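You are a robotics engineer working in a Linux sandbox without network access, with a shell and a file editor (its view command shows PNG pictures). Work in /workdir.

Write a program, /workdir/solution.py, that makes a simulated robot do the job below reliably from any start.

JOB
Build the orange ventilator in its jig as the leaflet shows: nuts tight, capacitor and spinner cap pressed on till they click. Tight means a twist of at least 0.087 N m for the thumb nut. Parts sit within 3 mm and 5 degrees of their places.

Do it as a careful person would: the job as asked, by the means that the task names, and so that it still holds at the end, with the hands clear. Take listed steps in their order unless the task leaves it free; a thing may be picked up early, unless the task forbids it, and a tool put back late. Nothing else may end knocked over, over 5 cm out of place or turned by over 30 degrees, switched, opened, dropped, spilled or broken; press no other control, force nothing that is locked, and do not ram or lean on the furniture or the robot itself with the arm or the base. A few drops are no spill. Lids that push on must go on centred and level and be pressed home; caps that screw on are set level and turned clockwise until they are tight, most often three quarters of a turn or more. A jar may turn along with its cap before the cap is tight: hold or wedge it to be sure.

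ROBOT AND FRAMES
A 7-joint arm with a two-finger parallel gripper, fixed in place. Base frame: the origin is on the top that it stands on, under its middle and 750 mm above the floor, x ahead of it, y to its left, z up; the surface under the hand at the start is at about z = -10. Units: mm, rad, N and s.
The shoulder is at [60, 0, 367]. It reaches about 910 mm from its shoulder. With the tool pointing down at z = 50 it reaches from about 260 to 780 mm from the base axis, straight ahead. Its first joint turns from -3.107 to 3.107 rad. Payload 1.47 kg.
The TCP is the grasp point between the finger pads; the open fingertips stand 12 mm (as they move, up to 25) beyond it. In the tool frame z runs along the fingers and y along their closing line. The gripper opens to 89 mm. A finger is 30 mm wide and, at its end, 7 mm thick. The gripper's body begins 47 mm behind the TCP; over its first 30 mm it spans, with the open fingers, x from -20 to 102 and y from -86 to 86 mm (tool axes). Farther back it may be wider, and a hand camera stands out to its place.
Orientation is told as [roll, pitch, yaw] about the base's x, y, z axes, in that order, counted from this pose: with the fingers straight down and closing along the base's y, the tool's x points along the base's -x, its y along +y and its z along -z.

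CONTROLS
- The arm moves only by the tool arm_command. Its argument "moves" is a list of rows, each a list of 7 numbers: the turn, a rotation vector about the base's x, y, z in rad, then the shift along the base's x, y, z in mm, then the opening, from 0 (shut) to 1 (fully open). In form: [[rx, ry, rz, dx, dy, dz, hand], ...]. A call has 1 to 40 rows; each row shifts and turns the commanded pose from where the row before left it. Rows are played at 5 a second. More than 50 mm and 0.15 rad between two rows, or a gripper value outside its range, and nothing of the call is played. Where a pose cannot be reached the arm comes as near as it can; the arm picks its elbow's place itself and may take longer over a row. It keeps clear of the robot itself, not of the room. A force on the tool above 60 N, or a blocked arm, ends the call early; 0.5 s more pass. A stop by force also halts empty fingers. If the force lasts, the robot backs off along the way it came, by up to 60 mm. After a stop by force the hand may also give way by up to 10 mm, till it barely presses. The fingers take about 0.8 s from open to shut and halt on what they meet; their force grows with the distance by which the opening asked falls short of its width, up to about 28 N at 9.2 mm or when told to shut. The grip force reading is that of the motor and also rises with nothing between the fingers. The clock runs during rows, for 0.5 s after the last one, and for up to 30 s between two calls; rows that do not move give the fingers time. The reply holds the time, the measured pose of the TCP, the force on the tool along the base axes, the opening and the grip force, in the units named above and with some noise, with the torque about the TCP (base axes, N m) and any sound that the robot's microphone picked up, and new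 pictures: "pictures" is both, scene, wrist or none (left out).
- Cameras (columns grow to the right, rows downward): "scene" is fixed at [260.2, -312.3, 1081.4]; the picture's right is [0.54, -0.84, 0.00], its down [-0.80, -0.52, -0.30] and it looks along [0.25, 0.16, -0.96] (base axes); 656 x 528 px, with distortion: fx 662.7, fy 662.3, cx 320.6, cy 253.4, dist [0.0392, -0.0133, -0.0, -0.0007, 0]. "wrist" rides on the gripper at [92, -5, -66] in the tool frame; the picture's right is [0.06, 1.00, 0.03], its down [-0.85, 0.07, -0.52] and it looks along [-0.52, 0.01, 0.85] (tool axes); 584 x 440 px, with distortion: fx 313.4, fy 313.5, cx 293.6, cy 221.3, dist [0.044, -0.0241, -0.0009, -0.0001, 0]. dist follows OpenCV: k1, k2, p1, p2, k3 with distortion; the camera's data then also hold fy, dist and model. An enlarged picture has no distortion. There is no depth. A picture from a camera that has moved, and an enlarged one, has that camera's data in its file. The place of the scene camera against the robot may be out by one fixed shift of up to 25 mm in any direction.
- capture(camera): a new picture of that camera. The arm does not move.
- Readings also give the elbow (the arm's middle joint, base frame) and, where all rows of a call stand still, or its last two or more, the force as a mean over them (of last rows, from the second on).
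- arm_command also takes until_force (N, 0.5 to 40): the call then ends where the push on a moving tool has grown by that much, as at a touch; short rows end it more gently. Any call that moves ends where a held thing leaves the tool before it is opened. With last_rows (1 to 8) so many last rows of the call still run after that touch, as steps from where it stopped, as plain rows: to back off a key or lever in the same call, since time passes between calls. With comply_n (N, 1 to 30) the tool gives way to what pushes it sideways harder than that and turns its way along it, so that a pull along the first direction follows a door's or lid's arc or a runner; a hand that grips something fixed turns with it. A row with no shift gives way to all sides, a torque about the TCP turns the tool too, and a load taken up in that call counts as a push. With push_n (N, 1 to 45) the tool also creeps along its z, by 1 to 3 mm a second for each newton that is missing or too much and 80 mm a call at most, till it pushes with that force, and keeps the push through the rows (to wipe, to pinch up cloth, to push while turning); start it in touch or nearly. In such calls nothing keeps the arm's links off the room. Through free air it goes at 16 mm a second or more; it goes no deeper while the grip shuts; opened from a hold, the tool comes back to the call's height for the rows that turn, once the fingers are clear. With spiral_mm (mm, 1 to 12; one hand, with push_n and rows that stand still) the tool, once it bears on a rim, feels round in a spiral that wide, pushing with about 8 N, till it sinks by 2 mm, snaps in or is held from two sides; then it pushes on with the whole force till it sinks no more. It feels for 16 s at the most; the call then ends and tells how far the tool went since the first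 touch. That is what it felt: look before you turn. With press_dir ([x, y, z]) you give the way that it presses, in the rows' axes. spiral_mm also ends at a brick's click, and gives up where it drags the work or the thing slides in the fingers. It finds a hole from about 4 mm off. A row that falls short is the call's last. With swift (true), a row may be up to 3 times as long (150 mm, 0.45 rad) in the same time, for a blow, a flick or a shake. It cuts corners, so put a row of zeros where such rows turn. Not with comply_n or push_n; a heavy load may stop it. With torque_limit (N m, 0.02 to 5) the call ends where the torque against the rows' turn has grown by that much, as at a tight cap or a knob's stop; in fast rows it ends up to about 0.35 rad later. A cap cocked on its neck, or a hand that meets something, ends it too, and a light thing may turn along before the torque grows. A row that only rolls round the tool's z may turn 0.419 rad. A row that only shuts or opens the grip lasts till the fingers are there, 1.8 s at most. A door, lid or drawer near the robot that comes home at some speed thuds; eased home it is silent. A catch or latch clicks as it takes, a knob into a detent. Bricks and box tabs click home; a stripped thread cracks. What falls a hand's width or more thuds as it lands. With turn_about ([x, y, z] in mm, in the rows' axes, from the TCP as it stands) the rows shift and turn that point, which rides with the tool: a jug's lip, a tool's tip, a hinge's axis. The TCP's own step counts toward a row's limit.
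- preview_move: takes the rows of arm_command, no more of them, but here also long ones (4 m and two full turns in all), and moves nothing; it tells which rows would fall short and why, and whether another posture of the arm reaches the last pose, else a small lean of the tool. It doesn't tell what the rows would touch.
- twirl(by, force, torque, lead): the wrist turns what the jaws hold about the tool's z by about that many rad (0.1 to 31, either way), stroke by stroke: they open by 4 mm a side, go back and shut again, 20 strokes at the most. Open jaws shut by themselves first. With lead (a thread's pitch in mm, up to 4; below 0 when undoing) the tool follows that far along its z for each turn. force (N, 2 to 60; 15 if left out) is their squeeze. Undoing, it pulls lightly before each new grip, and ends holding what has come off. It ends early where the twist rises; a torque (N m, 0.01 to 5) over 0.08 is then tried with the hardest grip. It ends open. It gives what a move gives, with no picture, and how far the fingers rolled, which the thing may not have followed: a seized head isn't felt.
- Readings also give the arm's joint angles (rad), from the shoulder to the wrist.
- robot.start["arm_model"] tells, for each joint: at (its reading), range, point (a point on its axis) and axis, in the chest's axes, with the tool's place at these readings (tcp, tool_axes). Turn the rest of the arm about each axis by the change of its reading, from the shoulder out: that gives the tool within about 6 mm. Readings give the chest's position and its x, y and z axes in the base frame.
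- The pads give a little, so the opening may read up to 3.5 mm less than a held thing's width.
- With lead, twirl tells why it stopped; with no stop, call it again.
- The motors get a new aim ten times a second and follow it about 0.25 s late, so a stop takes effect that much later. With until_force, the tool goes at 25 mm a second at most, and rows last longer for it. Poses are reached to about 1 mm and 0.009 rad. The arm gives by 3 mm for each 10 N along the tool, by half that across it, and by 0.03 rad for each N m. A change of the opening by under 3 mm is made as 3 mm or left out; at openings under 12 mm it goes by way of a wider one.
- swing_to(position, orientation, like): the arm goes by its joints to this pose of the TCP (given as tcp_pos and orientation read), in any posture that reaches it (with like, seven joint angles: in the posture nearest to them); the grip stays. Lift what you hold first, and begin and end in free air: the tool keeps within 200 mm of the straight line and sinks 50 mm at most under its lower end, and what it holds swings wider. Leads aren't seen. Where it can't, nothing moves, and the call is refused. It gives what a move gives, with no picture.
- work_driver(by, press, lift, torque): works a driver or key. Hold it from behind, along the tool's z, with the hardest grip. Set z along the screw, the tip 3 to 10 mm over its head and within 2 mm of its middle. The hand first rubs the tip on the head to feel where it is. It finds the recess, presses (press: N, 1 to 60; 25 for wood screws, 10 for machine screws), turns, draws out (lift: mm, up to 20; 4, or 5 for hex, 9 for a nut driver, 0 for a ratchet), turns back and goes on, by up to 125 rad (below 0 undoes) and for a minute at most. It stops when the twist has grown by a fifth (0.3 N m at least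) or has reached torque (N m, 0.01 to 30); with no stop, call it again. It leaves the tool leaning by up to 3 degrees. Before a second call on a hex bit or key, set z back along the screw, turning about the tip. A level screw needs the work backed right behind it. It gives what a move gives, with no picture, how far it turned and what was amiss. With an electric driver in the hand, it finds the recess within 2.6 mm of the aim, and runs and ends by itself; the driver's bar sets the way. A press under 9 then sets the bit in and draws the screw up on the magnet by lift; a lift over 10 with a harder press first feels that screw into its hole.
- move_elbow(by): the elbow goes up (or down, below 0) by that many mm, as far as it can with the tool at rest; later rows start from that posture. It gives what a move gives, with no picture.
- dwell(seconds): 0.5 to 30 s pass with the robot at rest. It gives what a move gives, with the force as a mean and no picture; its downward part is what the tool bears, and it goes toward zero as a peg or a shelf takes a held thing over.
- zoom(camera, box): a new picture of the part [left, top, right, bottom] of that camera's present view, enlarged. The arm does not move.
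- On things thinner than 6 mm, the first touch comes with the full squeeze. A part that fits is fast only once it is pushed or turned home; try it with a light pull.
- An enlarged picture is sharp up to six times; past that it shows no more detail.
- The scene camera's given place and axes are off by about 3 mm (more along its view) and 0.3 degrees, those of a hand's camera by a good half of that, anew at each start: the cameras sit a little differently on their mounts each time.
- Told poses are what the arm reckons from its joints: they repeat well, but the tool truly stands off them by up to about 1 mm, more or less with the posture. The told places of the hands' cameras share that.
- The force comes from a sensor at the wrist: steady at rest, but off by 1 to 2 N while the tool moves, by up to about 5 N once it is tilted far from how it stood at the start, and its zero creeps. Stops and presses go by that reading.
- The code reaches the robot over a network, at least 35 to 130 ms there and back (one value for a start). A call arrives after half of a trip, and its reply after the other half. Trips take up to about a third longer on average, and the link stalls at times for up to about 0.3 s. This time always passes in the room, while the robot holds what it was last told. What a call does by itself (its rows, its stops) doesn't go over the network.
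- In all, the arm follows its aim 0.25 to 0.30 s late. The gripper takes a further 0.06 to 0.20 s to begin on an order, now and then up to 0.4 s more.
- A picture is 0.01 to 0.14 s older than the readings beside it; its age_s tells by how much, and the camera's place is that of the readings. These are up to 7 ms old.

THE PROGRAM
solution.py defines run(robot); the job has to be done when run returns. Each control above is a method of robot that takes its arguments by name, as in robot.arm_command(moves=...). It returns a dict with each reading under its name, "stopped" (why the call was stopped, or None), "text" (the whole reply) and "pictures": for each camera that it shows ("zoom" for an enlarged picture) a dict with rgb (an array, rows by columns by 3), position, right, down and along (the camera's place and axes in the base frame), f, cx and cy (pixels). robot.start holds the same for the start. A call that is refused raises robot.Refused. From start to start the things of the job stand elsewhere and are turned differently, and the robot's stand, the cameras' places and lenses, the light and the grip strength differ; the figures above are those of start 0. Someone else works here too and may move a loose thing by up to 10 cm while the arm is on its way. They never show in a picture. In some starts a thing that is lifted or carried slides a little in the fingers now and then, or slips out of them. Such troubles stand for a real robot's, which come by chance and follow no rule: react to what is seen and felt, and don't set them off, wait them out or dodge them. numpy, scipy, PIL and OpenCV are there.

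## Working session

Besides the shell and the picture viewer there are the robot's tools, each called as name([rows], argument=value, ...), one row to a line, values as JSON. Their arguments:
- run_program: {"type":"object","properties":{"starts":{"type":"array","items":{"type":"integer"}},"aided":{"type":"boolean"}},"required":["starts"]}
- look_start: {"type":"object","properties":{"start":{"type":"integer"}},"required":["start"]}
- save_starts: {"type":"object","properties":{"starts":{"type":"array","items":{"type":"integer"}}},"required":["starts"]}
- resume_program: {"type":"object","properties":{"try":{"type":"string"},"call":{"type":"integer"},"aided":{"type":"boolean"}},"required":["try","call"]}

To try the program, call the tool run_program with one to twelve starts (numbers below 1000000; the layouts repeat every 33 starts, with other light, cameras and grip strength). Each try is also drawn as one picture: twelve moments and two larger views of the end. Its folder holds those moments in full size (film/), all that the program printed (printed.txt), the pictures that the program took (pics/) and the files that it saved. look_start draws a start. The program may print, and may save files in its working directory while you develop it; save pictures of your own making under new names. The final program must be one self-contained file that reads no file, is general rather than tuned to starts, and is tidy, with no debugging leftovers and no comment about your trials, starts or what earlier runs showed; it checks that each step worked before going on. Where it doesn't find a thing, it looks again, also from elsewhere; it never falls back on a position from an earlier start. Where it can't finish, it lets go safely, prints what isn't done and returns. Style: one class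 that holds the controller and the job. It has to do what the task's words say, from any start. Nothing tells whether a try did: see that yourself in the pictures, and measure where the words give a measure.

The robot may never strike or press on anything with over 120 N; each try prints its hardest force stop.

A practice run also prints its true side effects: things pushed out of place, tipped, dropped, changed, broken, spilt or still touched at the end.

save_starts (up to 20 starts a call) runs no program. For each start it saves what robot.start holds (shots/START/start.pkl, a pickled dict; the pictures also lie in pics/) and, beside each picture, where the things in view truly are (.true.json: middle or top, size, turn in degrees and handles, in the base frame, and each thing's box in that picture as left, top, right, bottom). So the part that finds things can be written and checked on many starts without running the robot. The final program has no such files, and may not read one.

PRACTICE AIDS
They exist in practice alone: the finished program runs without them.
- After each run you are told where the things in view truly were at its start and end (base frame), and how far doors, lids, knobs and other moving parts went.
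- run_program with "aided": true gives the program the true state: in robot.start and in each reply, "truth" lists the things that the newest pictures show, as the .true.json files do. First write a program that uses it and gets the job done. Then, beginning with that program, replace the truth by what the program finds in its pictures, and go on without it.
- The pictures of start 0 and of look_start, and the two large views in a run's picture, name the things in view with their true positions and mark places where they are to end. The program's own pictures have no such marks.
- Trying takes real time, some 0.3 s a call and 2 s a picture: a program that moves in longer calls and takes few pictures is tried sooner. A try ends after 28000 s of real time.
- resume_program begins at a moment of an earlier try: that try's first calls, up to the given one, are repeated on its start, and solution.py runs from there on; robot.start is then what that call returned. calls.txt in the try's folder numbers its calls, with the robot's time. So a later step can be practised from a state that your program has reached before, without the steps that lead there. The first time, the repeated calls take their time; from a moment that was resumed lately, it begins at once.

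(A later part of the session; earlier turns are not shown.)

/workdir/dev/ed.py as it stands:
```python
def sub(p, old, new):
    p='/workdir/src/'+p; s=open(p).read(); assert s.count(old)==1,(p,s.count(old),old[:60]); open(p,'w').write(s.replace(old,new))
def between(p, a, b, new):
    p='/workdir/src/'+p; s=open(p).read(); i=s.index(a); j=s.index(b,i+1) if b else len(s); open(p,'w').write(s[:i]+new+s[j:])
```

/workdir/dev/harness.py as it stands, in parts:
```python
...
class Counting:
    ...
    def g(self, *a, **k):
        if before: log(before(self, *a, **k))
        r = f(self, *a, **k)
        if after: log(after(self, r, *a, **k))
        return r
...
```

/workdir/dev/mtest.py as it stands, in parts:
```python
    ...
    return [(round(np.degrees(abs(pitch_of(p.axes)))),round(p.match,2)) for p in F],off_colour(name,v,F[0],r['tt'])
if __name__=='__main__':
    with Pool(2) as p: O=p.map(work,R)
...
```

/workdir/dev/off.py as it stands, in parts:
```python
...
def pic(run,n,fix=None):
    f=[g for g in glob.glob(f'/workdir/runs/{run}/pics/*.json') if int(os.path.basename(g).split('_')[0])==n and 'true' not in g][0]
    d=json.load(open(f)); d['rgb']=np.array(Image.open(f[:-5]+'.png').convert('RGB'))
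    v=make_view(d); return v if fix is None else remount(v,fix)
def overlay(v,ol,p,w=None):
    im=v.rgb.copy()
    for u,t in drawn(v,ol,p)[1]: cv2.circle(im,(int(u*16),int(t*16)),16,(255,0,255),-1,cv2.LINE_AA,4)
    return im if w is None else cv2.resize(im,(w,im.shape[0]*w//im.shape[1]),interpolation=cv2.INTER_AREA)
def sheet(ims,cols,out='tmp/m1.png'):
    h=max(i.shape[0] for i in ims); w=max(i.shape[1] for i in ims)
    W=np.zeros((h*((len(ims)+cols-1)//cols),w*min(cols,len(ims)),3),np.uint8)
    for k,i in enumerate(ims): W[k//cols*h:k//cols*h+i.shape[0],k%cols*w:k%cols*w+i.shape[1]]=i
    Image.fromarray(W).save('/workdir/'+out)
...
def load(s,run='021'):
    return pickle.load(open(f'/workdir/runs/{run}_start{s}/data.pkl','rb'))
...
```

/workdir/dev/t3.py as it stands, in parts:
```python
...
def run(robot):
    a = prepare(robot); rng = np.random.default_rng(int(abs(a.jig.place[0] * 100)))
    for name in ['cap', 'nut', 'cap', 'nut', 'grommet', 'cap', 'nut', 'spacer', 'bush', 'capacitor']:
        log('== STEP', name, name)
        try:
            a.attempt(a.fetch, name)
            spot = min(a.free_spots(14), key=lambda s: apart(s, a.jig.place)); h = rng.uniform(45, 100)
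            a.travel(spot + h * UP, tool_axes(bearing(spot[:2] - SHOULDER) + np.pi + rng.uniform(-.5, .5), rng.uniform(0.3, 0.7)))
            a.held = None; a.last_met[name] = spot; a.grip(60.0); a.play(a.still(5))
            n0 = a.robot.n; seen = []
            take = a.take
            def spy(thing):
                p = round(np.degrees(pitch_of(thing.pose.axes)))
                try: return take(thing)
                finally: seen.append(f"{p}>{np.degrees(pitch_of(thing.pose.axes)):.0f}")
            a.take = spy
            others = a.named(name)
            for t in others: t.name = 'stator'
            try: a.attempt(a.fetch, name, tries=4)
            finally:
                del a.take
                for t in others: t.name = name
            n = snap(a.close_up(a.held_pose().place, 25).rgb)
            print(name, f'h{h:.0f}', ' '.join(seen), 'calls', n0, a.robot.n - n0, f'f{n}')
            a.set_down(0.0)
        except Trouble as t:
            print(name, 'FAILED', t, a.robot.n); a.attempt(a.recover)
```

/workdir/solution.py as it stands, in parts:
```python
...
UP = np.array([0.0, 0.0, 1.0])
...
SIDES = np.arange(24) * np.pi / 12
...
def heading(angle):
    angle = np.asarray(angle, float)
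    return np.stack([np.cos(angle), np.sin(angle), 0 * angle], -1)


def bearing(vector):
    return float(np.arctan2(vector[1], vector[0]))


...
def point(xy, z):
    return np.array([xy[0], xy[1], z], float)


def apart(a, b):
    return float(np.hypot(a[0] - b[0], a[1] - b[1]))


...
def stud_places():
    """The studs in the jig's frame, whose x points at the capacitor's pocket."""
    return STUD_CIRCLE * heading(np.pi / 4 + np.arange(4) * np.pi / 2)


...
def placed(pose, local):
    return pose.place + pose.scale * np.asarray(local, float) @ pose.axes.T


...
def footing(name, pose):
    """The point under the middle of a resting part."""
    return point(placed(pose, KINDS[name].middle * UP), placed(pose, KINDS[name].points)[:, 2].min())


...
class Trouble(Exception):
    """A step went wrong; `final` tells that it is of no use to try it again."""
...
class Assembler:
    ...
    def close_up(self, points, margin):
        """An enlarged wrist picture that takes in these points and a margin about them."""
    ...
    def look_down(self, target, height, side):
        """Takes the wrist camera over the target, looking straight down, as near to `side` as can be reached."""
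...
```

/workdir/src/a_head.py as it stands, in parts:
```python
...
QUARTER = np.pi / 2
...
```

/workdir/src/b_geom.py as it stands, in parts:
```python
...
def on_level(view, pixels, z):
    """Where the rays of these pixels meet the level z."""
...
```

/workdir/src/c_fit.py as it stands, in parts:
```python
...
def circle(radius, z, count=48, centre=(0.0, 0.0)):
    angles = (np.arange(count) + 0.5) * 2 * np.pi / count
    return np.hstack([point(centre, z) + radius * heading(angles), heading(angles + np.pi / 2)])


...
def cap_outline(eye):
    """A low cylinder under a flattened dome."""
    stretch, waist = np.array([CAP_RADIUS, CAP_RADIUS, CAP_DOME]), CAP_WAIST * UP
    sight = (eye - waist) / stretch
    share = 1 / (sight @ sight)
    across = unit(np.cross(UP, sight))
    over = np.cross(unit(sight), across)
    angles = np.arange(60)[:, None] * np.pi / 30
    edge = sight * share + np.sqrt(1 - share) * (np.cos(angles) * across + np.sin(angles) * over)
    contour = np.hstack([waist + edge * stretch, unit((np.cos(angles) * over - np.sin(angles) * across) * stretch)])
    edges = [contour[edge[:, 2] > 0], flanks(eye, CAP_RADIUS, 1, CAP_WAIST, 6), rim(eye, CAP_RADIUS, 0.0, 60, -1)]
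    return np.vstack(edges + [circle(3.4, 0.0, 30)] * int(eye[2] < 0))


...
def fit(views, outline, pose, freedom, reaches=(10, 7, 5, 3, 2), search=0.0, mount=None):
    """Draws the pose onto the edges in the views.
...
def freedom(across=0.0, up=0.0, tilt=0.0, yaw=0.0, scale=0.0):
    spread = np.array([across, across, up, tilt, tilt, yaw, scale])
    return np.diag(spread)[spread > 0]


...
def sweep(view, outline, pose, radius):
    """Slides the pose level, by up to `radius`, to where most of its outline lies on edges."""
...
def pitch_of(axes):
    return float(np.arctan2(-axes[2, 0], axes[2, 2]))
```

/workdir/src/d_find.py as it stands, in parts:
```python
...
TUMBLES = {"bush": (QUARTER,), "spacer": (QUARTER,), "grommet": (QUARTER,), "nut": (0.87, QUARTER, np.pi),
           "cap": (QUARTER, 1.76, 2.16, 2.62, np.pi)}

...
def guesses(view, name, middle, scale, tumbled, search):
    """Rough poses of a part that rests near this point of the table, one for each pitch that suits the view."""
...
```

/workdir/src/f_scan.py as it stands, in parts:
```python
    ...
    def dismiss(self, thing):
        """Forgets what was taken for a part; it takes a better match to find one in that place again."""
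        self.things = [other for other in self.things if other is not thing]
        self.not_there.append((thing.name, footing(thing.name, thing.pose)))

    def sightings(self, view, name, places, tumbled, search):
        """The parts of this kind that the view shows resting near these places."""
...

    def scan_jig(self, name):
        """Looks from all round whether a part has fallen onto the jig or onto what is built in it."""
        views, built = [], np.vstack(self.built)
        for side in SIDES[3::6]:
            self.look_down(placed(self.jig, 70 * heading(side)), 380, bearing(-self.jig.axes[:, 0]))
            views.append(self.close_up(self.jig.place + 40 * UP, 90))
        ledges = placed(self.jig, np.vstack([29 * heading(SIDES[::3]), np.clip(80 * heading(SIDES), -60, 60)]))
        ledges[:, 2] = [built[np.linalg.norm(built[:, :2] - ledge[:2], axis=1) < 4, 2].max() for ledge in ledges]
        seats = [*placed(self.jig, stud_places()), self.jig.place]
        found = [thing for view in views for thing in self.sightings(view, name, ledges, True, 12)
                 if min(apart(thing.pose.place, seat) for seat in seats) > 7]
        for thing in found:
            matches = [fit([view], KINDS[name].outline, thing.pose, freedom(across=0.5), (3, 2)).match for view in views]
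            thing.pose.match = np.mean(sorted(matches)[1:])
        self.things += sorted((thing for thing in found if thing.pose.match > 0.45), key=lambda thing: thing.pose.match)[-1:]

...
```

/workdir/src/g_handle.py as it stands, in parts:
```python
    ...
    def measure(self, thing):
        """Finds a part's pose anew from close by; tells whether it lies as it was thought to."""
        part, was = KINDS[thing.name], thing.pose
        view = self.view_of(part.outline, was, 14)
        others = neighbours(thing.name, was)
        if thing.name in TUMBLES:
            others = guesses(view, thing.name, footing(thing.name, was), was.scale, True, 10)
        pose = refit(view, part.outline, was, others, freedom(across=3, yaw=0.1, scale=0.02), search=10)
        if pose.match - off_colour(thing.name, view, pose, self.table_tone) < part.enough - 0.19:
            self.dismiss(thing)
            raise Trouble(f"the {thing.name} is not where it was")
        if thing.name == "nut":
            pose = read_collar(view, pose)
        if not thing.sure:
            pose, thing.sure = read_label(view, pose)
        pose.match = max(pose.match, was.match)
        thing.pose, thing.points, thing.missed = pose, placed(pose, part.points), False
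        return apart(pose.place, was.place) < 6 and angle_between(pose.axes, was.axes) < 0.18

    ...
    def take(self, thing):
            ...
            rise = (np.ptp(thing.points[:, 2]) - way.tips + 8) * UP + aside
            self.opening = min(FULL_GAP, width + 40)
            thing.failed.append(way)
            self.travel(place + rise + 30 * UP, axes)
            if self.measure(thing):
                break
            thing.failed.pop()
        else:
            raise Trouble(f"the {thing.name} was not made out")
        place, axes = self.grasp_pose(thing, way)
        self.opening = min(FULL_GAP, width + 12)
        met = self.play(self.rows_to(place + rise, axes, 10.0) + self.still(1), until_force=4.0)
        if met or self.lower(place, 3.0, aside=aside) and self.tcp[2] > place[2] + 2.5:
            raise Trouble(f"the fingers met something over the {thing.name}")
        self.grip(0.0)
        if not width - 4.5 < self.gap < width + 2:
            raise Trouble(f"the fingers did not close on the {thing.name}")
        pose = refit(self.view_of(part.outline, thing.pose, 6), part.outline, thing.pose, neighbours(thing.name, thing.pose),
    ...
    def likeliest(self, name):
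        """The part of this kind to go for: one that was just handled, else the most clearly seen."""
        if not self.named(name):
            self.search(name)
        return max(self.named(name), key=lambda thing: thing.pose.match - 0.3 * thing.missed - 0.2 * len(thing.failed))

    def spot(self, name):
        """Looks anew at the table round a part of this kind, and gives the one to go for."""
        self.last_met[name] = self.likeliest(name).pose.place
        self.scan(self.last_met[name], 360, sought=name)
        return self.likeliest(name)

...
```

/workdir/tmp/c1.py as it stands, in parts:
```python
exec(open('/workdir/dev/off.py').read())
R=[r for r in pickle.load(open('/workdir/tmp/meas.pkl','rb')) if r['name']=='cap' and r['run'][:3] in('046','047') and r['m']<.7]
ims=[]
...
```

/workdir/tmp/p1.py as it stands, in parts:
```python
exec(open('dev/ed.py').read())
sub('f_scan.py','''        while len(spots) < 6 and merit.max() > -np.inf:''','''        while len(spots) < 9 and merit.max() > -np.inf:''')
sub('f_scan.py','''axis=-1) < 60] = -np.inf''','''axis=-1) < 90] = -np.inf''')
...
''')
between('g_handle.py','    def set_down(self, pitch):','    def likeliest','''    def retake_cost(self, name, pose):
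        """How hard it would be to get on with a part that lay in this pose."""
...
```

View /workdir/tmp/m1.png

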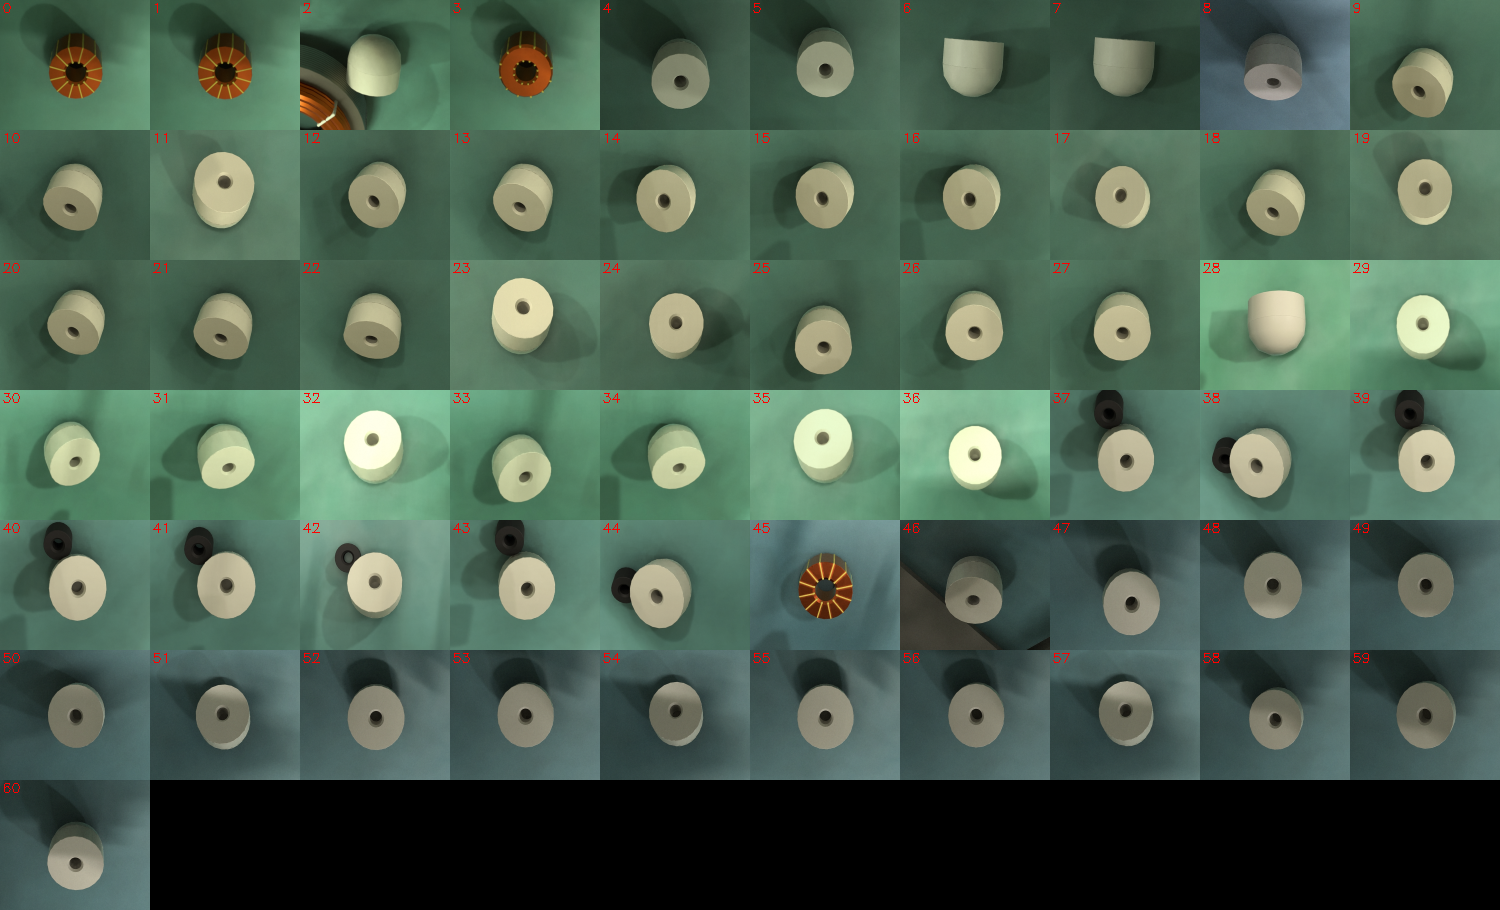

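```bash
cd /workdir && sed -n '/^def make_pose/,/^def freedom/p' src/c_fit.py; cat > tmp/c2.py <<'E'
exec(open('/workdir/dev/off.py').read())
from multiprocessing import Pool
R=[r for r in pickle.load(open('/workdir/tmp/meas.pkl','rb')) if r['name']=='cap' and r['run'][:3] in('046','047') and r['m']<.7]
TUMBLES['cap']=tuple(np.radians(np.arange(90,181,15.)))
def work(r):
    cv2.setNumThreads(1); name='cap'
    v=pic(r['run'],r['k'],r['fix']); mid=on_level(v,np.array(v.rgb.shape[1::-1])/2,r['table']+6); mid[2]=r['table']
    G=guesses(v,name,mid,r['scale'],True,10)
    F=sorted([fit([v],cap_outline,g,freedom(across=3,yaw=.15,scale=.01,tilt=.15*(abs(pitch_of(g.axes))>.5)),search=10) for g in G],key=lambda p:-p.match)
    p=F[0]; im=cv2.resize(overlay(v,cap_outline,p),(150,130),interpolation=cv2.INTER_AREA)
    cv2.putText(im,f"{np.degrees(np.arccos(p.axes[2,2])):.0f} {p.match:.2f} g{max(g.match for g in G):.2f}",(2,12),0,.45,(255,255,0),1)
    return im,p
if __name__=='__main__':
    with Pool(2) as p: O=p.map(work,R)
    sheet([o[0] for o in O],10); pickle.dump([o[1] for o in O],open('/workdir/tmp/capposes.pkl','wb'))
E
time python3 tmp/c2.py
```

```text
def make_pose(place, yaw=0.0, scale=1.0):
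    return SimpleNamespace(place=np.array(place, float), axes=turn(UP * yaw), scale=scale, match=0.0)


def shifted(pose, step):
    """The pose after a shift step[:3], a turn step[3:6] and a growth step[6]."""
    return SimpleNamespace(place=pose.place + step[:3], axes=turn(step[3:6]) @ pose.axes,
                           scale=pose.scale + step[6], match=pose.match)


def swung(pose, pivot, vector):
    return shifted(pose, np.r_[(turn(vector) - np.eye(3)) @ (pose.place - pivot), vector, 0])


def placed(pose, local):
    return pose.place + pose.scale * np.asarray(local, float) @ pose.axes.T


def drawn(view, outline, pose):
    """The outline's points that this view shows: in the part's frame, as pixels, and their normals."""
    edges = outline((view.eye - pose.place) @ pose.axes / pose.scale)
    pixels = project(view, placed(pose, edges[:, :3]))
    along = project(view, placed(pose, edges[:, :3] + 0.05 * edges[:, 3:])) - pixels
    normals = unit(along[:, ::-1] * [1, -1] + 1e-12)
    keep = in_frame(view, pixels, 2)
    return edges[keep, :3], pixels[keep], normals[keep]


def contrast(difference):
    """The strength of an edge; a change of hue counts for more than one of lightness."""
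    return np.sqrt(np.square(difference) @ np.float32([1, 4, 4]))


def edge_offsets(view, pixels, normals, reach):
    """How far along each normal the likeliest edge lies, and whether there is one."""
    steps = np.arange(-reach - 1.5, reach + 1.51, 0.25)
    values = sample(tones(view), pixels[:, None] + steps[None, :, None] * normals[:, None])
    strength, steps = contrast(values[:, 10:] - values[:, :-10]), steps[5:-5]
    peak = (strength[:, 1:-1] >= strength[:, :-2]) & (strength[:, 1:-1] > strength[:, 2:])
    strength, steps = strength[:, 1:-1] * peak, steps[1:-1]
    best = (np.sqrt(strength) * np.exp(-0.5 * (steps / reach) ** 2)).argmax(1)
    return steps[best], strength[np.arange(len(best)), best] > 0.07


def fit(views, outline, pose, freedom, reaches=(10, 7, 5, 3, 2), search=0.0, mount=None):
    """Draws the pose onto the edges in the views.

    `freedom` holds the expected errors of the pose, a row of seven numbers (see `shifted`) for each.
    With `search`, each view is first swept that far. With `mount`, the expected errors of the
    camera's mount, a fix for these is found too.
    """
    freedom = np.atleast_2d(np.array(freedom, float))
    count = len(freedom)

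    def state(x):
        fix = None if mount is None else x[count:] * mount
        return shifted(pose, x[:count] @ freedom), views if fix is None else [remount(v, fix) for v in views], fix

    def errors(x, marks):
        now, cameras, _ = state(x)
        return np.concatenate([((project(camera, placed(now, local)) - seen) * normals).sum(1)
                               for camera, (local, seen, normals) in zip(cameras, marks)])

    for view in views:
        tones(view)
    x = np.zeros(count + (0 if mount is None else 6))
    match = 0.0
    for reach in reaches:
        now, cameras, _ = state(x)
        marks, total = [], 0
        for camera in cameras:
            start = sweep(camera, outline, now, search) if search and reach == reaches[0] else now
            local, pixels, normals = drawn(camera, outline, start)
            total += len(local)
            if len(local):
                offsets, found = edge_offsets(camera, pixels, normals, reach)
                local, pixels, normals = local[found], (pixels + offsets[:, None] * normals)[found], normals[found]
            marks.append((local, pixels, normals))
        error = errors(x, marks)
        if len(error) < 8:
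            match = 0.0
            break
        slopes = np.array([errors(x + 1e-3 * e, marks) - error for e in np.eye(len(x))]).T / 1e-3
        step = np.zeros(len(x))
        for slack in (16, 4, 2, 1, 1, 1, 1, 1):
            weight = 0.3 / (1 + ((error + slopes @ step) / (slack * max(0.5, reach / 5))) ** 2)
            step = -np.linalg.solve(slopes.T * weight @ slopes + np.eye(len(x)), slopes.T * weight @ error + x)
        x = x + step
        match = float((np.abs(errors(x, marks)) < 1.2).sum() / total)
    found, _, fix = state(x)
    found.match, found.fix = match, fix
    return found


def refit(view, outline, pose, others, *limits, **options):
    """The fit that starts from this pose, unless one that starts from one of the others is clearly better."""
    near = fit([view], outline, pose, *limits, **options)
    fits = [fit([view], outline, other, *limits, **options) for other in others]
    return max([near] + fits, key=lambda found: found.match - 0.1 * min(angle_between(found.axes, near.axes), 0.4))


def freedom(across=0.0, up=0.0, tilt=0.0, yaw=0.0, scale=0.0):
real	0m10.731s
user	0m19.022s
sys	0m0.881s
```

View /workdir/tmp/m1.png

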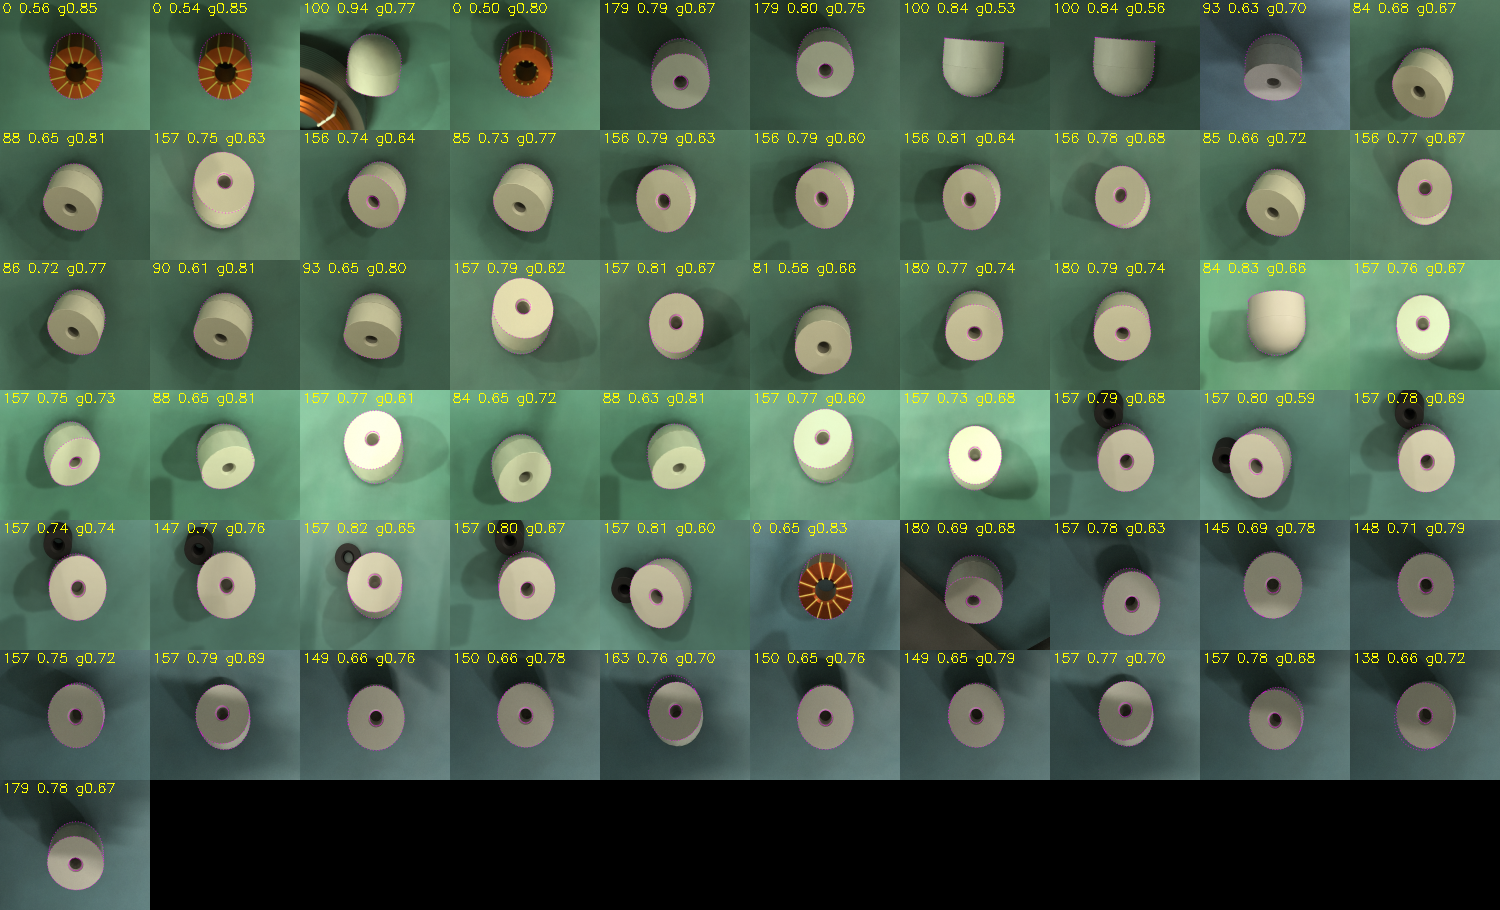

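```bash
cd /workdir && cat > tmp/c3.py <<'E'
exec(open('/workdir/dev/off.py').read())
R=[r for r in pickle.load(open('/workdir/tmp/meas.pkl','rb')) if r['name']=='cap' and r['run'][:3] in('046','047') and r['m']<.7]
P=pickle.load(open('/workdir/tmp/capposes.pkl','rb')); ims=[]
for i in (4,11,14,23,26,29,37,38,47,60):
    r,p=R[i],P[i]; v=pic(r['run'],r['k'],r['fix'])
    print(i,[ (rad,round(sweep(v,lambda e:circle(rad,0.,30),p,0).match,2)) for rad in (2.6,2.8,3.0,3.2,3.4,3.6,3.8,4.0,4.2,4.4)], round(p.scale,3))
for i in (6,7,14,23,38,28):
    r,p=R[i],P[i]; v=pic(r['run'],r['k'],r['fix']); im=overlay(v,cap_outline,p); h,w=im.shape[:2]; ims.append(cv2.resize(im[h//8:h*7//8,w//6:w*5//6],(480,460)))
sheet(ims,3)
E
python3 tmp/c3.py
```

```text
4 [(2.6, 0.56), (2.8, 0.69), (3.0, 0.81), (3.2, 0.74), (3.4, 0.62), (3.6, 0.7), (3.8, 0.73), (4.0, 0.66), (4.2, 0.58), (4.4, 0.4)] 1.03
11 [(2.6, 0.57), (2.8, 0.78), (3.0, 0.84), (3.2, 0.79), (3.4, 0.6), (3.6, 0.54), (3.8, 0.54), (4.0, 0.53), (4.2, 0.46), (4.4, 0.3)] 1.006
14 [(2.6, 0.61), (2.8, 0.82), (3.0, 0.87), (3.2, 0.82), (3.4, 0.61), (3.6, 0.54), (3.8, 0.6), (4.0, 0.61), (4.2, 0.56), (4.4, 0.34)] 0.999
23 [(2.6, 0.54), (2.8, 0.74), (3.0, 0.83), (3.2, 0.76), (3.4, 0.59), (3.6, 0.63), (3.8, 0.59), (4.0, 0.54), (4.2, 0.46), (4.4, 0.3)] 1.012
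26 [(2.6, 0.58), (2.8, 0.78), (3.0, 0.84), (3.2, 0.79), (3.4, 0.58), (3.6, 0.55), (3.8, 0.55), (4.0, 0.56), (4.2, 0.49), (4.4, 0.32)] 1.0
29 [(2.6, 0.62), (2.8, 0.81), (3.0, 0.84), (3.2, 0.79), (3.4, 0.69), (3.6, 0.64), (3.8, 0.6), (4.0, 0.52), (4.2, 0.45), (4.4, 0.33)] 0.969
37 [(2.6, 0.63), (2.8, 0.83), (3.0, 0.88), (3.2, 0.84), (3.4, 0.67), (3.6, 0.68), (3.8, 0.65), (4.0, 0.56), (4.2, 0.45), (4.4, 0.33)] 1.043
38 [(2.6, 0.52), (2.8, 0.79), (3.0, 0.86), (3.2, 0.81), (3.4, 0.6), (3.6, 0.53), (3.8, 0.51), (4.0, 0.53), (4.2, 0.46), (4.4, 0.31)] 1.048
47 [(2.6, 0.6), (2.8, 0.82), (3.0, 0.89), (3.2, 0.85), (3.4, 0.69), (3.6, 0.73), (3.8, 0.72), (4.0, 0.58), (4.2, 0.51), (4.4, 0.34)] 0.974
60 [(2.6, 0.59), (2.8, 0.77), (3.0, 0.86), (3.2, 0.79), (3.4, 0.64), (3.6, 0.71), (3.8, 0.72), (4.0, 0.67), (4.2, 0.54), (4.4, 0.38)] 0.978
```

View /workdir/tmp/m1.png

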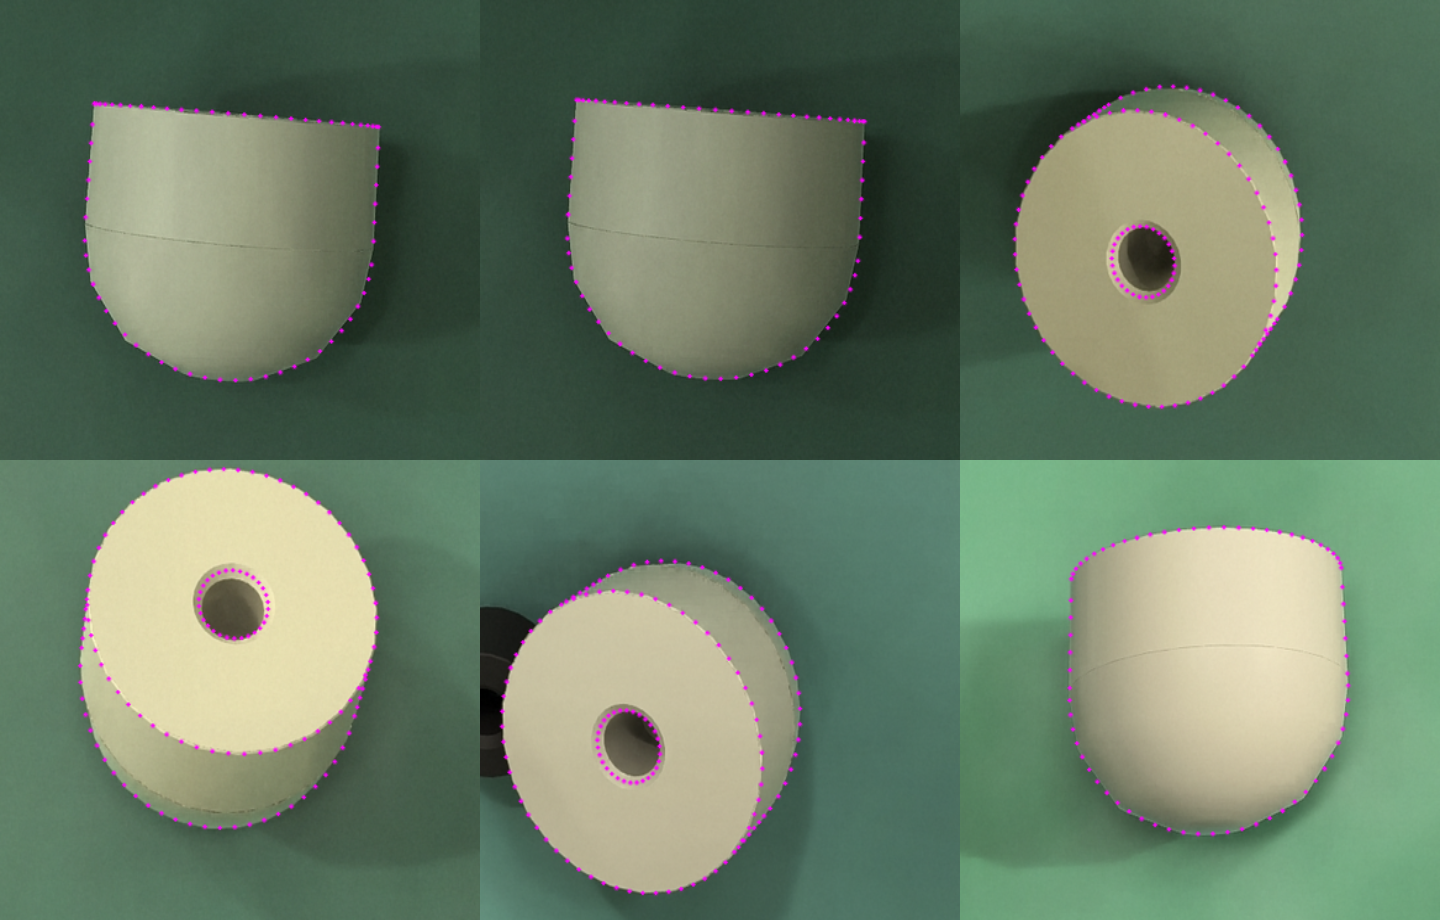

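```bash
cd /workdir && python3 - <<'E'
exec(open('dev/ed.py').read())
sub('c_fit.py','circle(3.4, 0.0, 30)','circle(3.0, 0.7, 30)')
sub('d_find.py','(QUARTER, 1.76, 2.16, 2.62, np.pi)','(QUARTER, 1.75, 2.16, 2.74, np.pi)')
E
dev/build.sh dev/harness.py dev/t3.py; head -4 dev/off.py; sed -i '/^TUMBLES/d; s/freedom(across=3,yaw=.15,scale=.01,tilt=.15\*(abs(pitch_of(g.axes))>.5))/freedom(across=3,yaw=.1,scale=.02)/' tmp/c2.py; sed -i 's/^    return im,p/    print(r["run"][4:],r["f"],[(round(np.degrees(abs(pitch_of(q.axes)))),round(q.match,2)) for q in F[:2]],end="; ",flush=True)\n    return im,p/' tmp/c2.py; python3 tmp/c2.py
```

```text
import sys,pickle,glob,os,types,numpy as np
src=''.join(open(f).read() for f in sorted(glob.glob('/workdir/src/*.py')))
exec(src)
np.set_printoptions(precision=2, suppress=True, linewidth=160)
start38 15 [(0, 0.61)]; start52 11 [(157, 0.87), (90, 0.58)]; start38 33 [(0, 0.58)]; start33 6 [(157, 0.84), (90, 0.51)]; start38 35 [(100, 0.88)]; start33 7 [(157, 0.83), (90, 0.59)]; start38 36 [(0, 0.67)]; start33 11 [(157, 0.91)]; start33 13 [(157, 0.84)]; start47 19 [(180, 0.91)]; start33 14 [(157, 0.84), (90, 0.52)]; start47 37 [(180, 0.96)]; start33 15 [(157, 0.93)]; start47 39 [(100, 0.88), (90, 0.51)]; start33 16 [(157, 0.87)]; start47 40 [(100, 0.83), (90, 0.48)]; start33 17 [(157, 0.89)]; start33 29 [(157, 0.95)]; start33 20 [(157, 0.87), (180, 0.61)]; start33 60 [(180, 0.95), (0, 0.46)]; start33 21 [(157, 0.85), (90, 0.49)]; start33 61 [(180, 0.93)]; start33 22 [(157, 0.89), (180, 0.59)]; start33 88 [(180, 0.95)]; start33 23 [(157, 0.87), (90, 0.56)]; start36 48 [(90, 0.46)]; start33 24 [(157, 0.82), (90, 0.63)]; start38 47 [(157, 0.94)]; start33 25 [(157, 0.81), (90, 0.62)]; start38 48 [(157, 0.95), (90, 0.5)]; start33 28 [(157, 0.96)];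 start38 49 [(157, 0.93), (90, 0.62)]; start38 50 [(157, 0.93)]; start41 9 [(157, 0.98)]; start38 51 [(157, 0.93), (90, 0.48)]; start41 10 [(157, 0.97)]; start38 52 [(157, 0.91), (90, 0.55)]; start41 11 [(157, 0.96)]; start38 53 [(157, 0.94)]; start41 12 [(157, 0.96)]; start38 54 [(157, 0.97)]; start41 13 [(157, 0.95)]; start41 6 [(157, 0.96)]; start49 14 [(0, 0.68)]; start41 7 [(157, 0.95)]; start49 15 [(180, 0.86), (100, 0.55)]; start41 8 [(157, 0.95)]; start49 67 [(157, 0.97)]; start49 66 [(157, 0.99), (0, 0.55)]; start49 68 [(157, 0.98)]; start49 77 [(157, 0.88)]; start49 69 [(157, 0.97)]; start49 78 [(157, 0.93), (180, 0.59)]; start49 72 [(157, 0.91), (180, 0.63)]; start49 79 [(157, 0.97)]; start49 73 [(157, 0.98)]; start49 80 [(157, 0.97)]; start49 74 [(157, 0.91)]; start49 82 [(180, 0.93)]; start49 75 [(157, 0.91), (180, 0.58)]; start49 76 [(157, 0.98)]; 
```

```bash
cd /workdir && cat > tmp/c4.py <<'E'
exec(open('/workdir/dev/off.py').read())
from multiprocessing import Pool
R=[r for r in pickle.load(open('/workdir/tmp/meas.pkl','rb')) if r['name']=='cap' and r['run'][:3] in('046','047')]
def work(r):
    cv2.setNumThreads(1); name='cap'
    v=pic(r['run'],r['k'],r['fix']); mid=on_level(v,np.array(v.rgb.shape[1::-1])/2,r['table']+6); mid[2]=r['table']
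    G=guesses(v,name,mid,r['scale'],True,10)
    F=sorted([fit([v],cap_outline,g,freedom(across=3,yaw=.1,scale=.02),search=10) for g in G],key=lambda p:-p.match)
    p=F[0]; q=fit([v],cap_outline,p,freedom(across=3,yaw=.1,scale=.02,tilt=.15))
    return round(np.degrees(abs(pitch_of(p.axes)))),round(p.match,1),round(np.degrees(np.arccos(q.axes[2,2]))/2)*2
if __name__=='__main__':
    with Pool(2) as p: O=p.map(work,R)
    print(sorted(Counter((r['run'][-2:],)+o for r,o in zip(R,O) if o[0] not in(157,180) and (o[0] or o[1]<.8)).items()))
E
python3 tmp/c4.py
```

```text
[(('33', 90, 0.8, 90), 1), (('33', 100, 0.8, 100), 2), (('33', 100, 0.9, 100), 2), (('36', 90, 0.5, 84), 1), (('38', 0, 0.6, 2), 2), (('38', 0, 0.7, 2), 1), (('38', 90, 0.9, 90), 1), (('38', 100, 0.9, 100), 1), (('47', 100, 0.8, 100), 1), (('47', 100, 0.9, 100), 1), (('48', 90, 0.7, 92), 1), (('48', 90, 0.8, 88), 1), (('48', 90, 0.8, 90), 1), (('48', 90, 0.9, 90), 1), (('48', 100, 0.6, 102), 1), (('48', 100, 0.8, 100), 6), (('48', 100, 0.9, 100), 20), (('49', 0, 0.7, 4), 1), (('49', 90, 0.9, 90), 1), (('49', 100, 0.5, 102), 1), (('49', 100, 0.9, 100), 1)]
```

```bash
cd /workdir && python3 - <<'E'
exec(open('dev/ed.py').read())
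between('f_scan.py','    def scan_jig(self, name):','        for thing in found:\n            matches','''    def ground(self, place):
        """The height of what a part would lie on at this place."""
        built = np.vstack(self.built)
        return built[np.linalg.norm(built[:, :2] - place[:2], axis=1) < 4, 2].max(initial=self.table)

    def scan_jig(self, name):
        """Looks from all round whether a part has fallen close by the jig, onto it, or onto what is built in it."""
        views = []
        for side in SIDES[3::6]:
            self.look_down(placed(self.jig, 70 * heading(side)), 380, bearing(-self.jig.axes[:, 0]))
            views.append(self.close_up(self.jig.place + 40 * UP, 100))
        rings = [29 * heading(SIDES[::3]), np.clip(80 * heading(SIDES), -60, 60), np.clip(100 * heading(SIDES), -76, 76)]
        ledges = [point(place, self.ground(place)) for place in placed(self.jig, np.vstack(rings))]
        seats = [*placed(self.jig, stud_places()), self.jig.place]
        found = [thing for view in views for thing in self.sightings(view, name, ledges, True, 12)
                 if min(apart(thing.pose.place, seat) for seat in seats) > 7
                 and abs(self.ground(footing(name, thing.pose)) - thing.points[:, 2].min()) < 3]
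''')
sub('g_handle.py','''        else:
            raise Trouble(f"the {thing.name} was not made out")''','''        else:
            self.dismiss(thing)
            raise Trouble(f"the {thing.name} was not made out")''')
sub('g_handle.py','''        self.last_met[name] = self.likeliest(name).pose.place
''','''        thing = self.likeliest(name)
        self.last_met[name] = thing.pose.place
        if len(thing.failed) > 3:
            self.dismiss(thing)
''')
E
sed -i "s/\['cap', 'nut', 'cap', 'nut', 'grommet', 'cap', 'nut', 'spacer', 'bush', 'capacitor'\]/['cap', 'nut', 'cap', 'grommet', 'cap', 'grommet', 'spacer', 'capacitor']/" dev/t3.py; dev/build.sh dev/harness.py dev/t3.py; python3 -m pyflakes solution.py | head; cat dev/build.sh; cat dev/t1.py
```

```text
#!/bin/bash
cd /workdir; cat src/*.py "$@" > solution.py; python3 -m py_compile solution.py
traced('do', lambda a, r, s: save_state(a, [k for k, x in enumerate(STEPS) if x is s][0] + 1) or '')
traced('feel_table', lambda a, r: save_state(a, 0) or '')
def ending(a):
    peek(a, 80, 2.2, 85); peek(a, 80, -1.2, 85); a.withdraw()
@guarded
def run(robot):
    a = Assembler(Counting(robot)); a.build(); ending(a)
python3.13: No module named pyflakes
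```

run_program(starts=[38,41,48,33], aided=true)

```text
start 38: the program ran to its end; ended at 1411 s after 751 calls; force stops 0; side effects: none; picture: runs/048_start38/film.png
truly, at the start (base frame, mm): bronze bush middle [624.0, -392.0, 1.0], turned -141.0 degrees; bronze bush middle [301.0, -256.0, 1.0], turned 38.0 degrees; wound stator middle [505.0, 47.0, 13.0], turned 131.0 degrees; motor rotor middle [222.0, 46.0, 53.0], turned 55.0 degrees; nylon spacer middle [395.0, -232.0, 1.0], turned 28.0 degrees; front shell middle [435.0, -45.0, 18.0], turned -56.0 degrees; black grommet middle [763.0, -315.0, 0.0], turned 17.0 degrees; black grommet middle [319.0, -200.0, 0.0], turned -137.0 degrees; black grommet middle [333.0, 4.0, 0.0], turned 53.0 degrees; black grommet middle [434.0, -273.0, 0.0], turned 57.0 degrees; fan impeller middle [668.0, -256.0, 5.0], turned -33.0 degrees; thumb nut middle [560.0, -351.0, 1.0], turned 169.0 degrees; thumb nut middle [473.0, -520.0, 1.0], turned -98.0 degrees; thumb nut middle [555.0, -320.0, 1.0], turned 29.0 degrees; thumb nut middle [279.0, 125.0, 1.0], turned 119.0 degrees; run capacitor middle [266.0, -86.0, 3.0], turned -59.0 degrees
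truly, at the end (base frame, mm): bronze bush middle [624.0, -392.0, 1.0], turned -141.0 degrees; bronze bush middle [301.0, -256.0, 1.0], turned 38.0 degrees; wound stator middle [505.0, 47.0, 13.0], turned 131.0 degrees; motor rotor middle [163.0, -4.0, 9.0], turned 166.0 degrees; nylon spacer middle [437.0, 373.0, 1.0], turned 164.0 degrees; front shell middle [435.0, -45.0, 18.0], turned -56.0 degrees; black grommet middle [763.0, -315.0, 0.0], turned 17.0 degrees; black grommet middle [403.0, 252.0, 0.0], turned 145.0 degrees; fan impeller middle [668.0, -256.0, 5.0], turned -33.0 degrees; thumb nut middle [560.0, -351.0, 1.0], turned 169.0 degrees; thumb nut middle [443.0, -380.0, 1.0], turned -153.0 degrees; thumb nut middle [555.0, -320.0, 1.0], turned 29.0 degrees; run capacitor middle [408.0, -275.0, 7.0], turned -158.0 degrees; spinner cap middle [672.0, -51.0, 6.0], turned -122.0 degrees; rear shell middle [503.0, -141.0, 52.0], turned -51.0 degrees; ring choke middle [764.0, -446.0, 2.0], turned -27.0 degrees
Trying again: the fingers did not close on the cap.
Trying again: the fingers met something over the cap.
cap h45 100>90 124>124 90>90 90>90 0>-0 calls 82 90 f19
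nut h47 90>90 90>90 0>-0 calls 197 56 f33
Trying again: the fingers met something over the cap.
Trying again: the fingers met something over the cap.
Trying again: the fingers met something over the cap.
cap FAILED the fingers met something over the cap 339
grommet h80 90>90 0>-0 calls 358 39 f49
Trying again: the fingers met something over the cap.
Trying again: the fingers met something over the cap.
Trying again: the fingers met something over the cap.
Trying again: the fingers met something over the cap.
Trying again: the fingers met something over the cap.
Trying again: the fingers met something over the cap.
Trying again: the fingers met something over the cap.
cap FAILED the fingers met something over the cap 514
grommet h78 90>90 90>90 0>-0 calls 533 60 f73
spacer h93 90>90 0>-0 calls 617 39 f82
capacitor h56 0>-0 calls 720 23 f95

start 41: the simulator could not run this start; take another

start 48: the program ran to its end; ended at 1465 s after 754 calls; force stops 0; side effects: none; picture: runs/048_start48/film.png
truly, at the start (base frame, mm): bronze bush middle [412.0, 177.0, 5.0], turned -102.0 degrees; bronze bush middle [268.0, 215.0, 5.0], turned 60.0 degrees; wound stator middle [412.0, 314.0, 17.0], turned 55.0 degrees; motor rotor middle [551.0, 430.0, 59.0], turned 2.0 degrees; nylon spacer middle [482.0, 364.0, 4.0], turned -162.0 degrees; front shell middle [707.0, 305.0, 22.0], turned -39.0 degrees; black grommet middle [458.0, 203.0, 3.0], turned 43.0 degrees; black grommet middle [260.0, 139.0, 3.0], turned 166.0 degrees; black grommet middle [613.0, 454.0, 3.0], turned -89.0 degrees; black grommet middle [521.0, 346.0, 3.0], turned 103.0 degrees; fan impeller middle [504.0, -3.0, 9.0], turned 61.0 degrees; thumb nut middle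 [704.0, 117.0, 5.0], turned -62.0 degrees; thumb nut middle [653.0, 434.0, 5.0], turned -60.0 degrees; thumb nut middle [318.0, 240.0, 5.0], turned -147.0 degrees; thumb nut middle [642.0, 348.0, 5.0], turned 120.0 degrees; run capacitor middle [382.0, 140.0, 7.0], turned -117.0 degrees
truly, at the end (base frame, mm): bronze bush middle [412.0, 177.0, 5.0], turned -102.0 degrees; bronze bush middle [268.0, 215.0, 5.0], turned 60.0 degrees; wound stator middle [412.0, 314.0, 17.0], turned 55.0 degrees; motor rotor middle [551.0, 430.0, 59.0], turned 2.0 degrees; nylon spacer middle [294.0, 407.0, 4.0], turned -27.0 degrees; front shell middle [707.0, 305.0, 22.0], turned -39.0 degrees; black grommet middle [458.0, 203.0, 3.0], turned 43.0 degrees; black grommet middle [363.0, 448.0, 3.0], turned 90.0 degrees; black grommet middle [613.0, 454.0, 3.0], turned -89.0 degrees; black grommet middle [521.0, 348.0, 3.0], turned 108.0 degrees; fan impeller middle [504.0, -3.0, 9.0], turned 61.0 degrees; thumb nut middle [704.0, 117.0, 5.0], turned -62.0 degrees; thumb nut middle [653.0, 434.0, 5.0], turned -60.0 degrees; thumb nut middle [268.0, 328.0, 5.0], turned -139.0 degrees; thumb nut middle [642.0, 348.0, 5.0], turned 120.0 degrees; run capacitor middle [406.0, 96.0, 11.0], turned -81.0 degrees
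Trying again: the fingers did not close on the cap.
cap h65 90>100 100>90 0>-0 calls 116 67 f21
nut h56 90>90 90>90 0>-0 calls 207 54 f35
Trying again: the fingers met something over the cap.
Trying again: the fingers met something over the cap.
Trying again: the fingers met something over the cap.
cap FAILED the fingers met something over the cap 329
grommet h46 90>90 90>90 0>-0 calls 352 59 f53
Trying again: the cap is not where it was.
Trying again: the fingers met something over the cap.
Trying again: the fingers met something over the cap.
Trying again: the fingers met something over the cap.
Trying again: the fingers met something over the cap.
Trying again: the fingers met something over the cap.
Trying again: the fingers met something over the cap.
cap FAILED the fingers met something over the cap 520
grommet h59 90>90 90>90 0>-0 calls 539 53 f73
spacer h85 0>-0 calls 616 18 f79
capacitor h62 -90>-90 -90>-90 0>-0 calls 696 52 f97

start 33: the program ran to its end; ended at 1350 s after 709 calls; force stops 0; side effects: none; picture: runs/048_start33/film.png
truly, at the start (base frame, mm): bronze bush middle [294.0, 6.0, -3.0], turned 50.0 degrees; bronze bush middle [681.0, -26.0, -3.0], turned 5.0 degrees; wound stator middle [475.0, 120.0, 8.0], turned 86.0 degrees; motor rotor middle [261.0, -202.0, 50.0], turned -95.0 degrees; nylon spacer middle [652.0, -394.0, -4.0], turned 11.0 degrees; front shell middle [354.0, 224.0, 13.0], turned -21.0 degrees; black grommet middle [579.0, -163.0, -5.0], turned -67.0 degrees; black grommet middle [545.0, -299.0, -5.0], turned -1.0 degrees; black grommet middle [354.0, 6.0, -5.0], turned 175.0 degrees; black grommet middle [722.0, -329.0, -5.0], turned -127.0 degrees; fan impeller middle [719.0, -179.0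, 1.0], turned 163.0 degrees; thumb nut middle [532.0, -201.0, -4.0], turned 122.0 degrees; thumb nut middle [426.0, 39.0, -4.0], turned 177.0 degrees; thumb nut middle [644.0, -461.0, -4.0], turned -41.0 degrees; thumb nut middle [388.0, -72.0, -4.0], turned 114.0 degrees; run capacitor middle [396.0, -21.0, -1.0], turned -69.0 degrees
truly, at the end (base frame, mm): bronze bush middle [294.0, 6.0, -3.0], turned 50.0 degrees; bronze bush middle [681.0, -26.0, -3.0], turned 5.0 degrees; wound stator middle [475.0, 120.0, 8.0], turned 86.0 degrees; motor rotor middle [261.0, -202.0, 50.0], turned -95.0 degrees; nylon spacer middle [371.0, -176.0, -4.0], turned 160.0 degrees; front shell middle [354.0, 224.0, 13.0], turned -21.0 degrees; black grommet middle [315.0, -319.0, -5.0], turned 26.0 degrees; black grommet middle [545.0, -299.0, -5.0], turned -1.0 degrees; black grommet middle [354.0, 6.0, -5.0], turned 175.0 degrees; black grommet middle [722.0, -329.0, -5.0], turned -127.0 degrees; fan impeller middle [719.0, -179.0, 1.0], turned 163.0 degrees; thumb nut middle [532.0, -201.0, -4.0], turned 122.0 degrees; thumb nut middle [220.0, 323.0, -4.0], turned 72.0 degrees; thumb nut middle [644.0, -461.0, -4.0], turned -41.0 degrees; thumb nut middle [388.0, -72.0, -4.0], turned 114.0 degrees; run capacitor middle [455.0, -367.0, 2.0], turned 60.0 degrees
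cap h54 0>-0 0>-0 calls 76 40 f11
nut h69 0>180 -90>-90 0>-0 calls 141 68 f27
cap h80 0>-0 calls 234 18 f33
grommet h62 90>90 90>90 0>-0 calls 278 56 f45
cap h88 180>180 180>180 -90>100 0>-0 calls 357 79 f61
grommet h73 0>-0 0>-0 calls 459 44 f70
Trying again: the spacer is not where it was.
spacer h82 0>-0 0>-0 calls 563 39 f83
capacitor h89 -90>-90 0>-0 calls 665 38 f98
```

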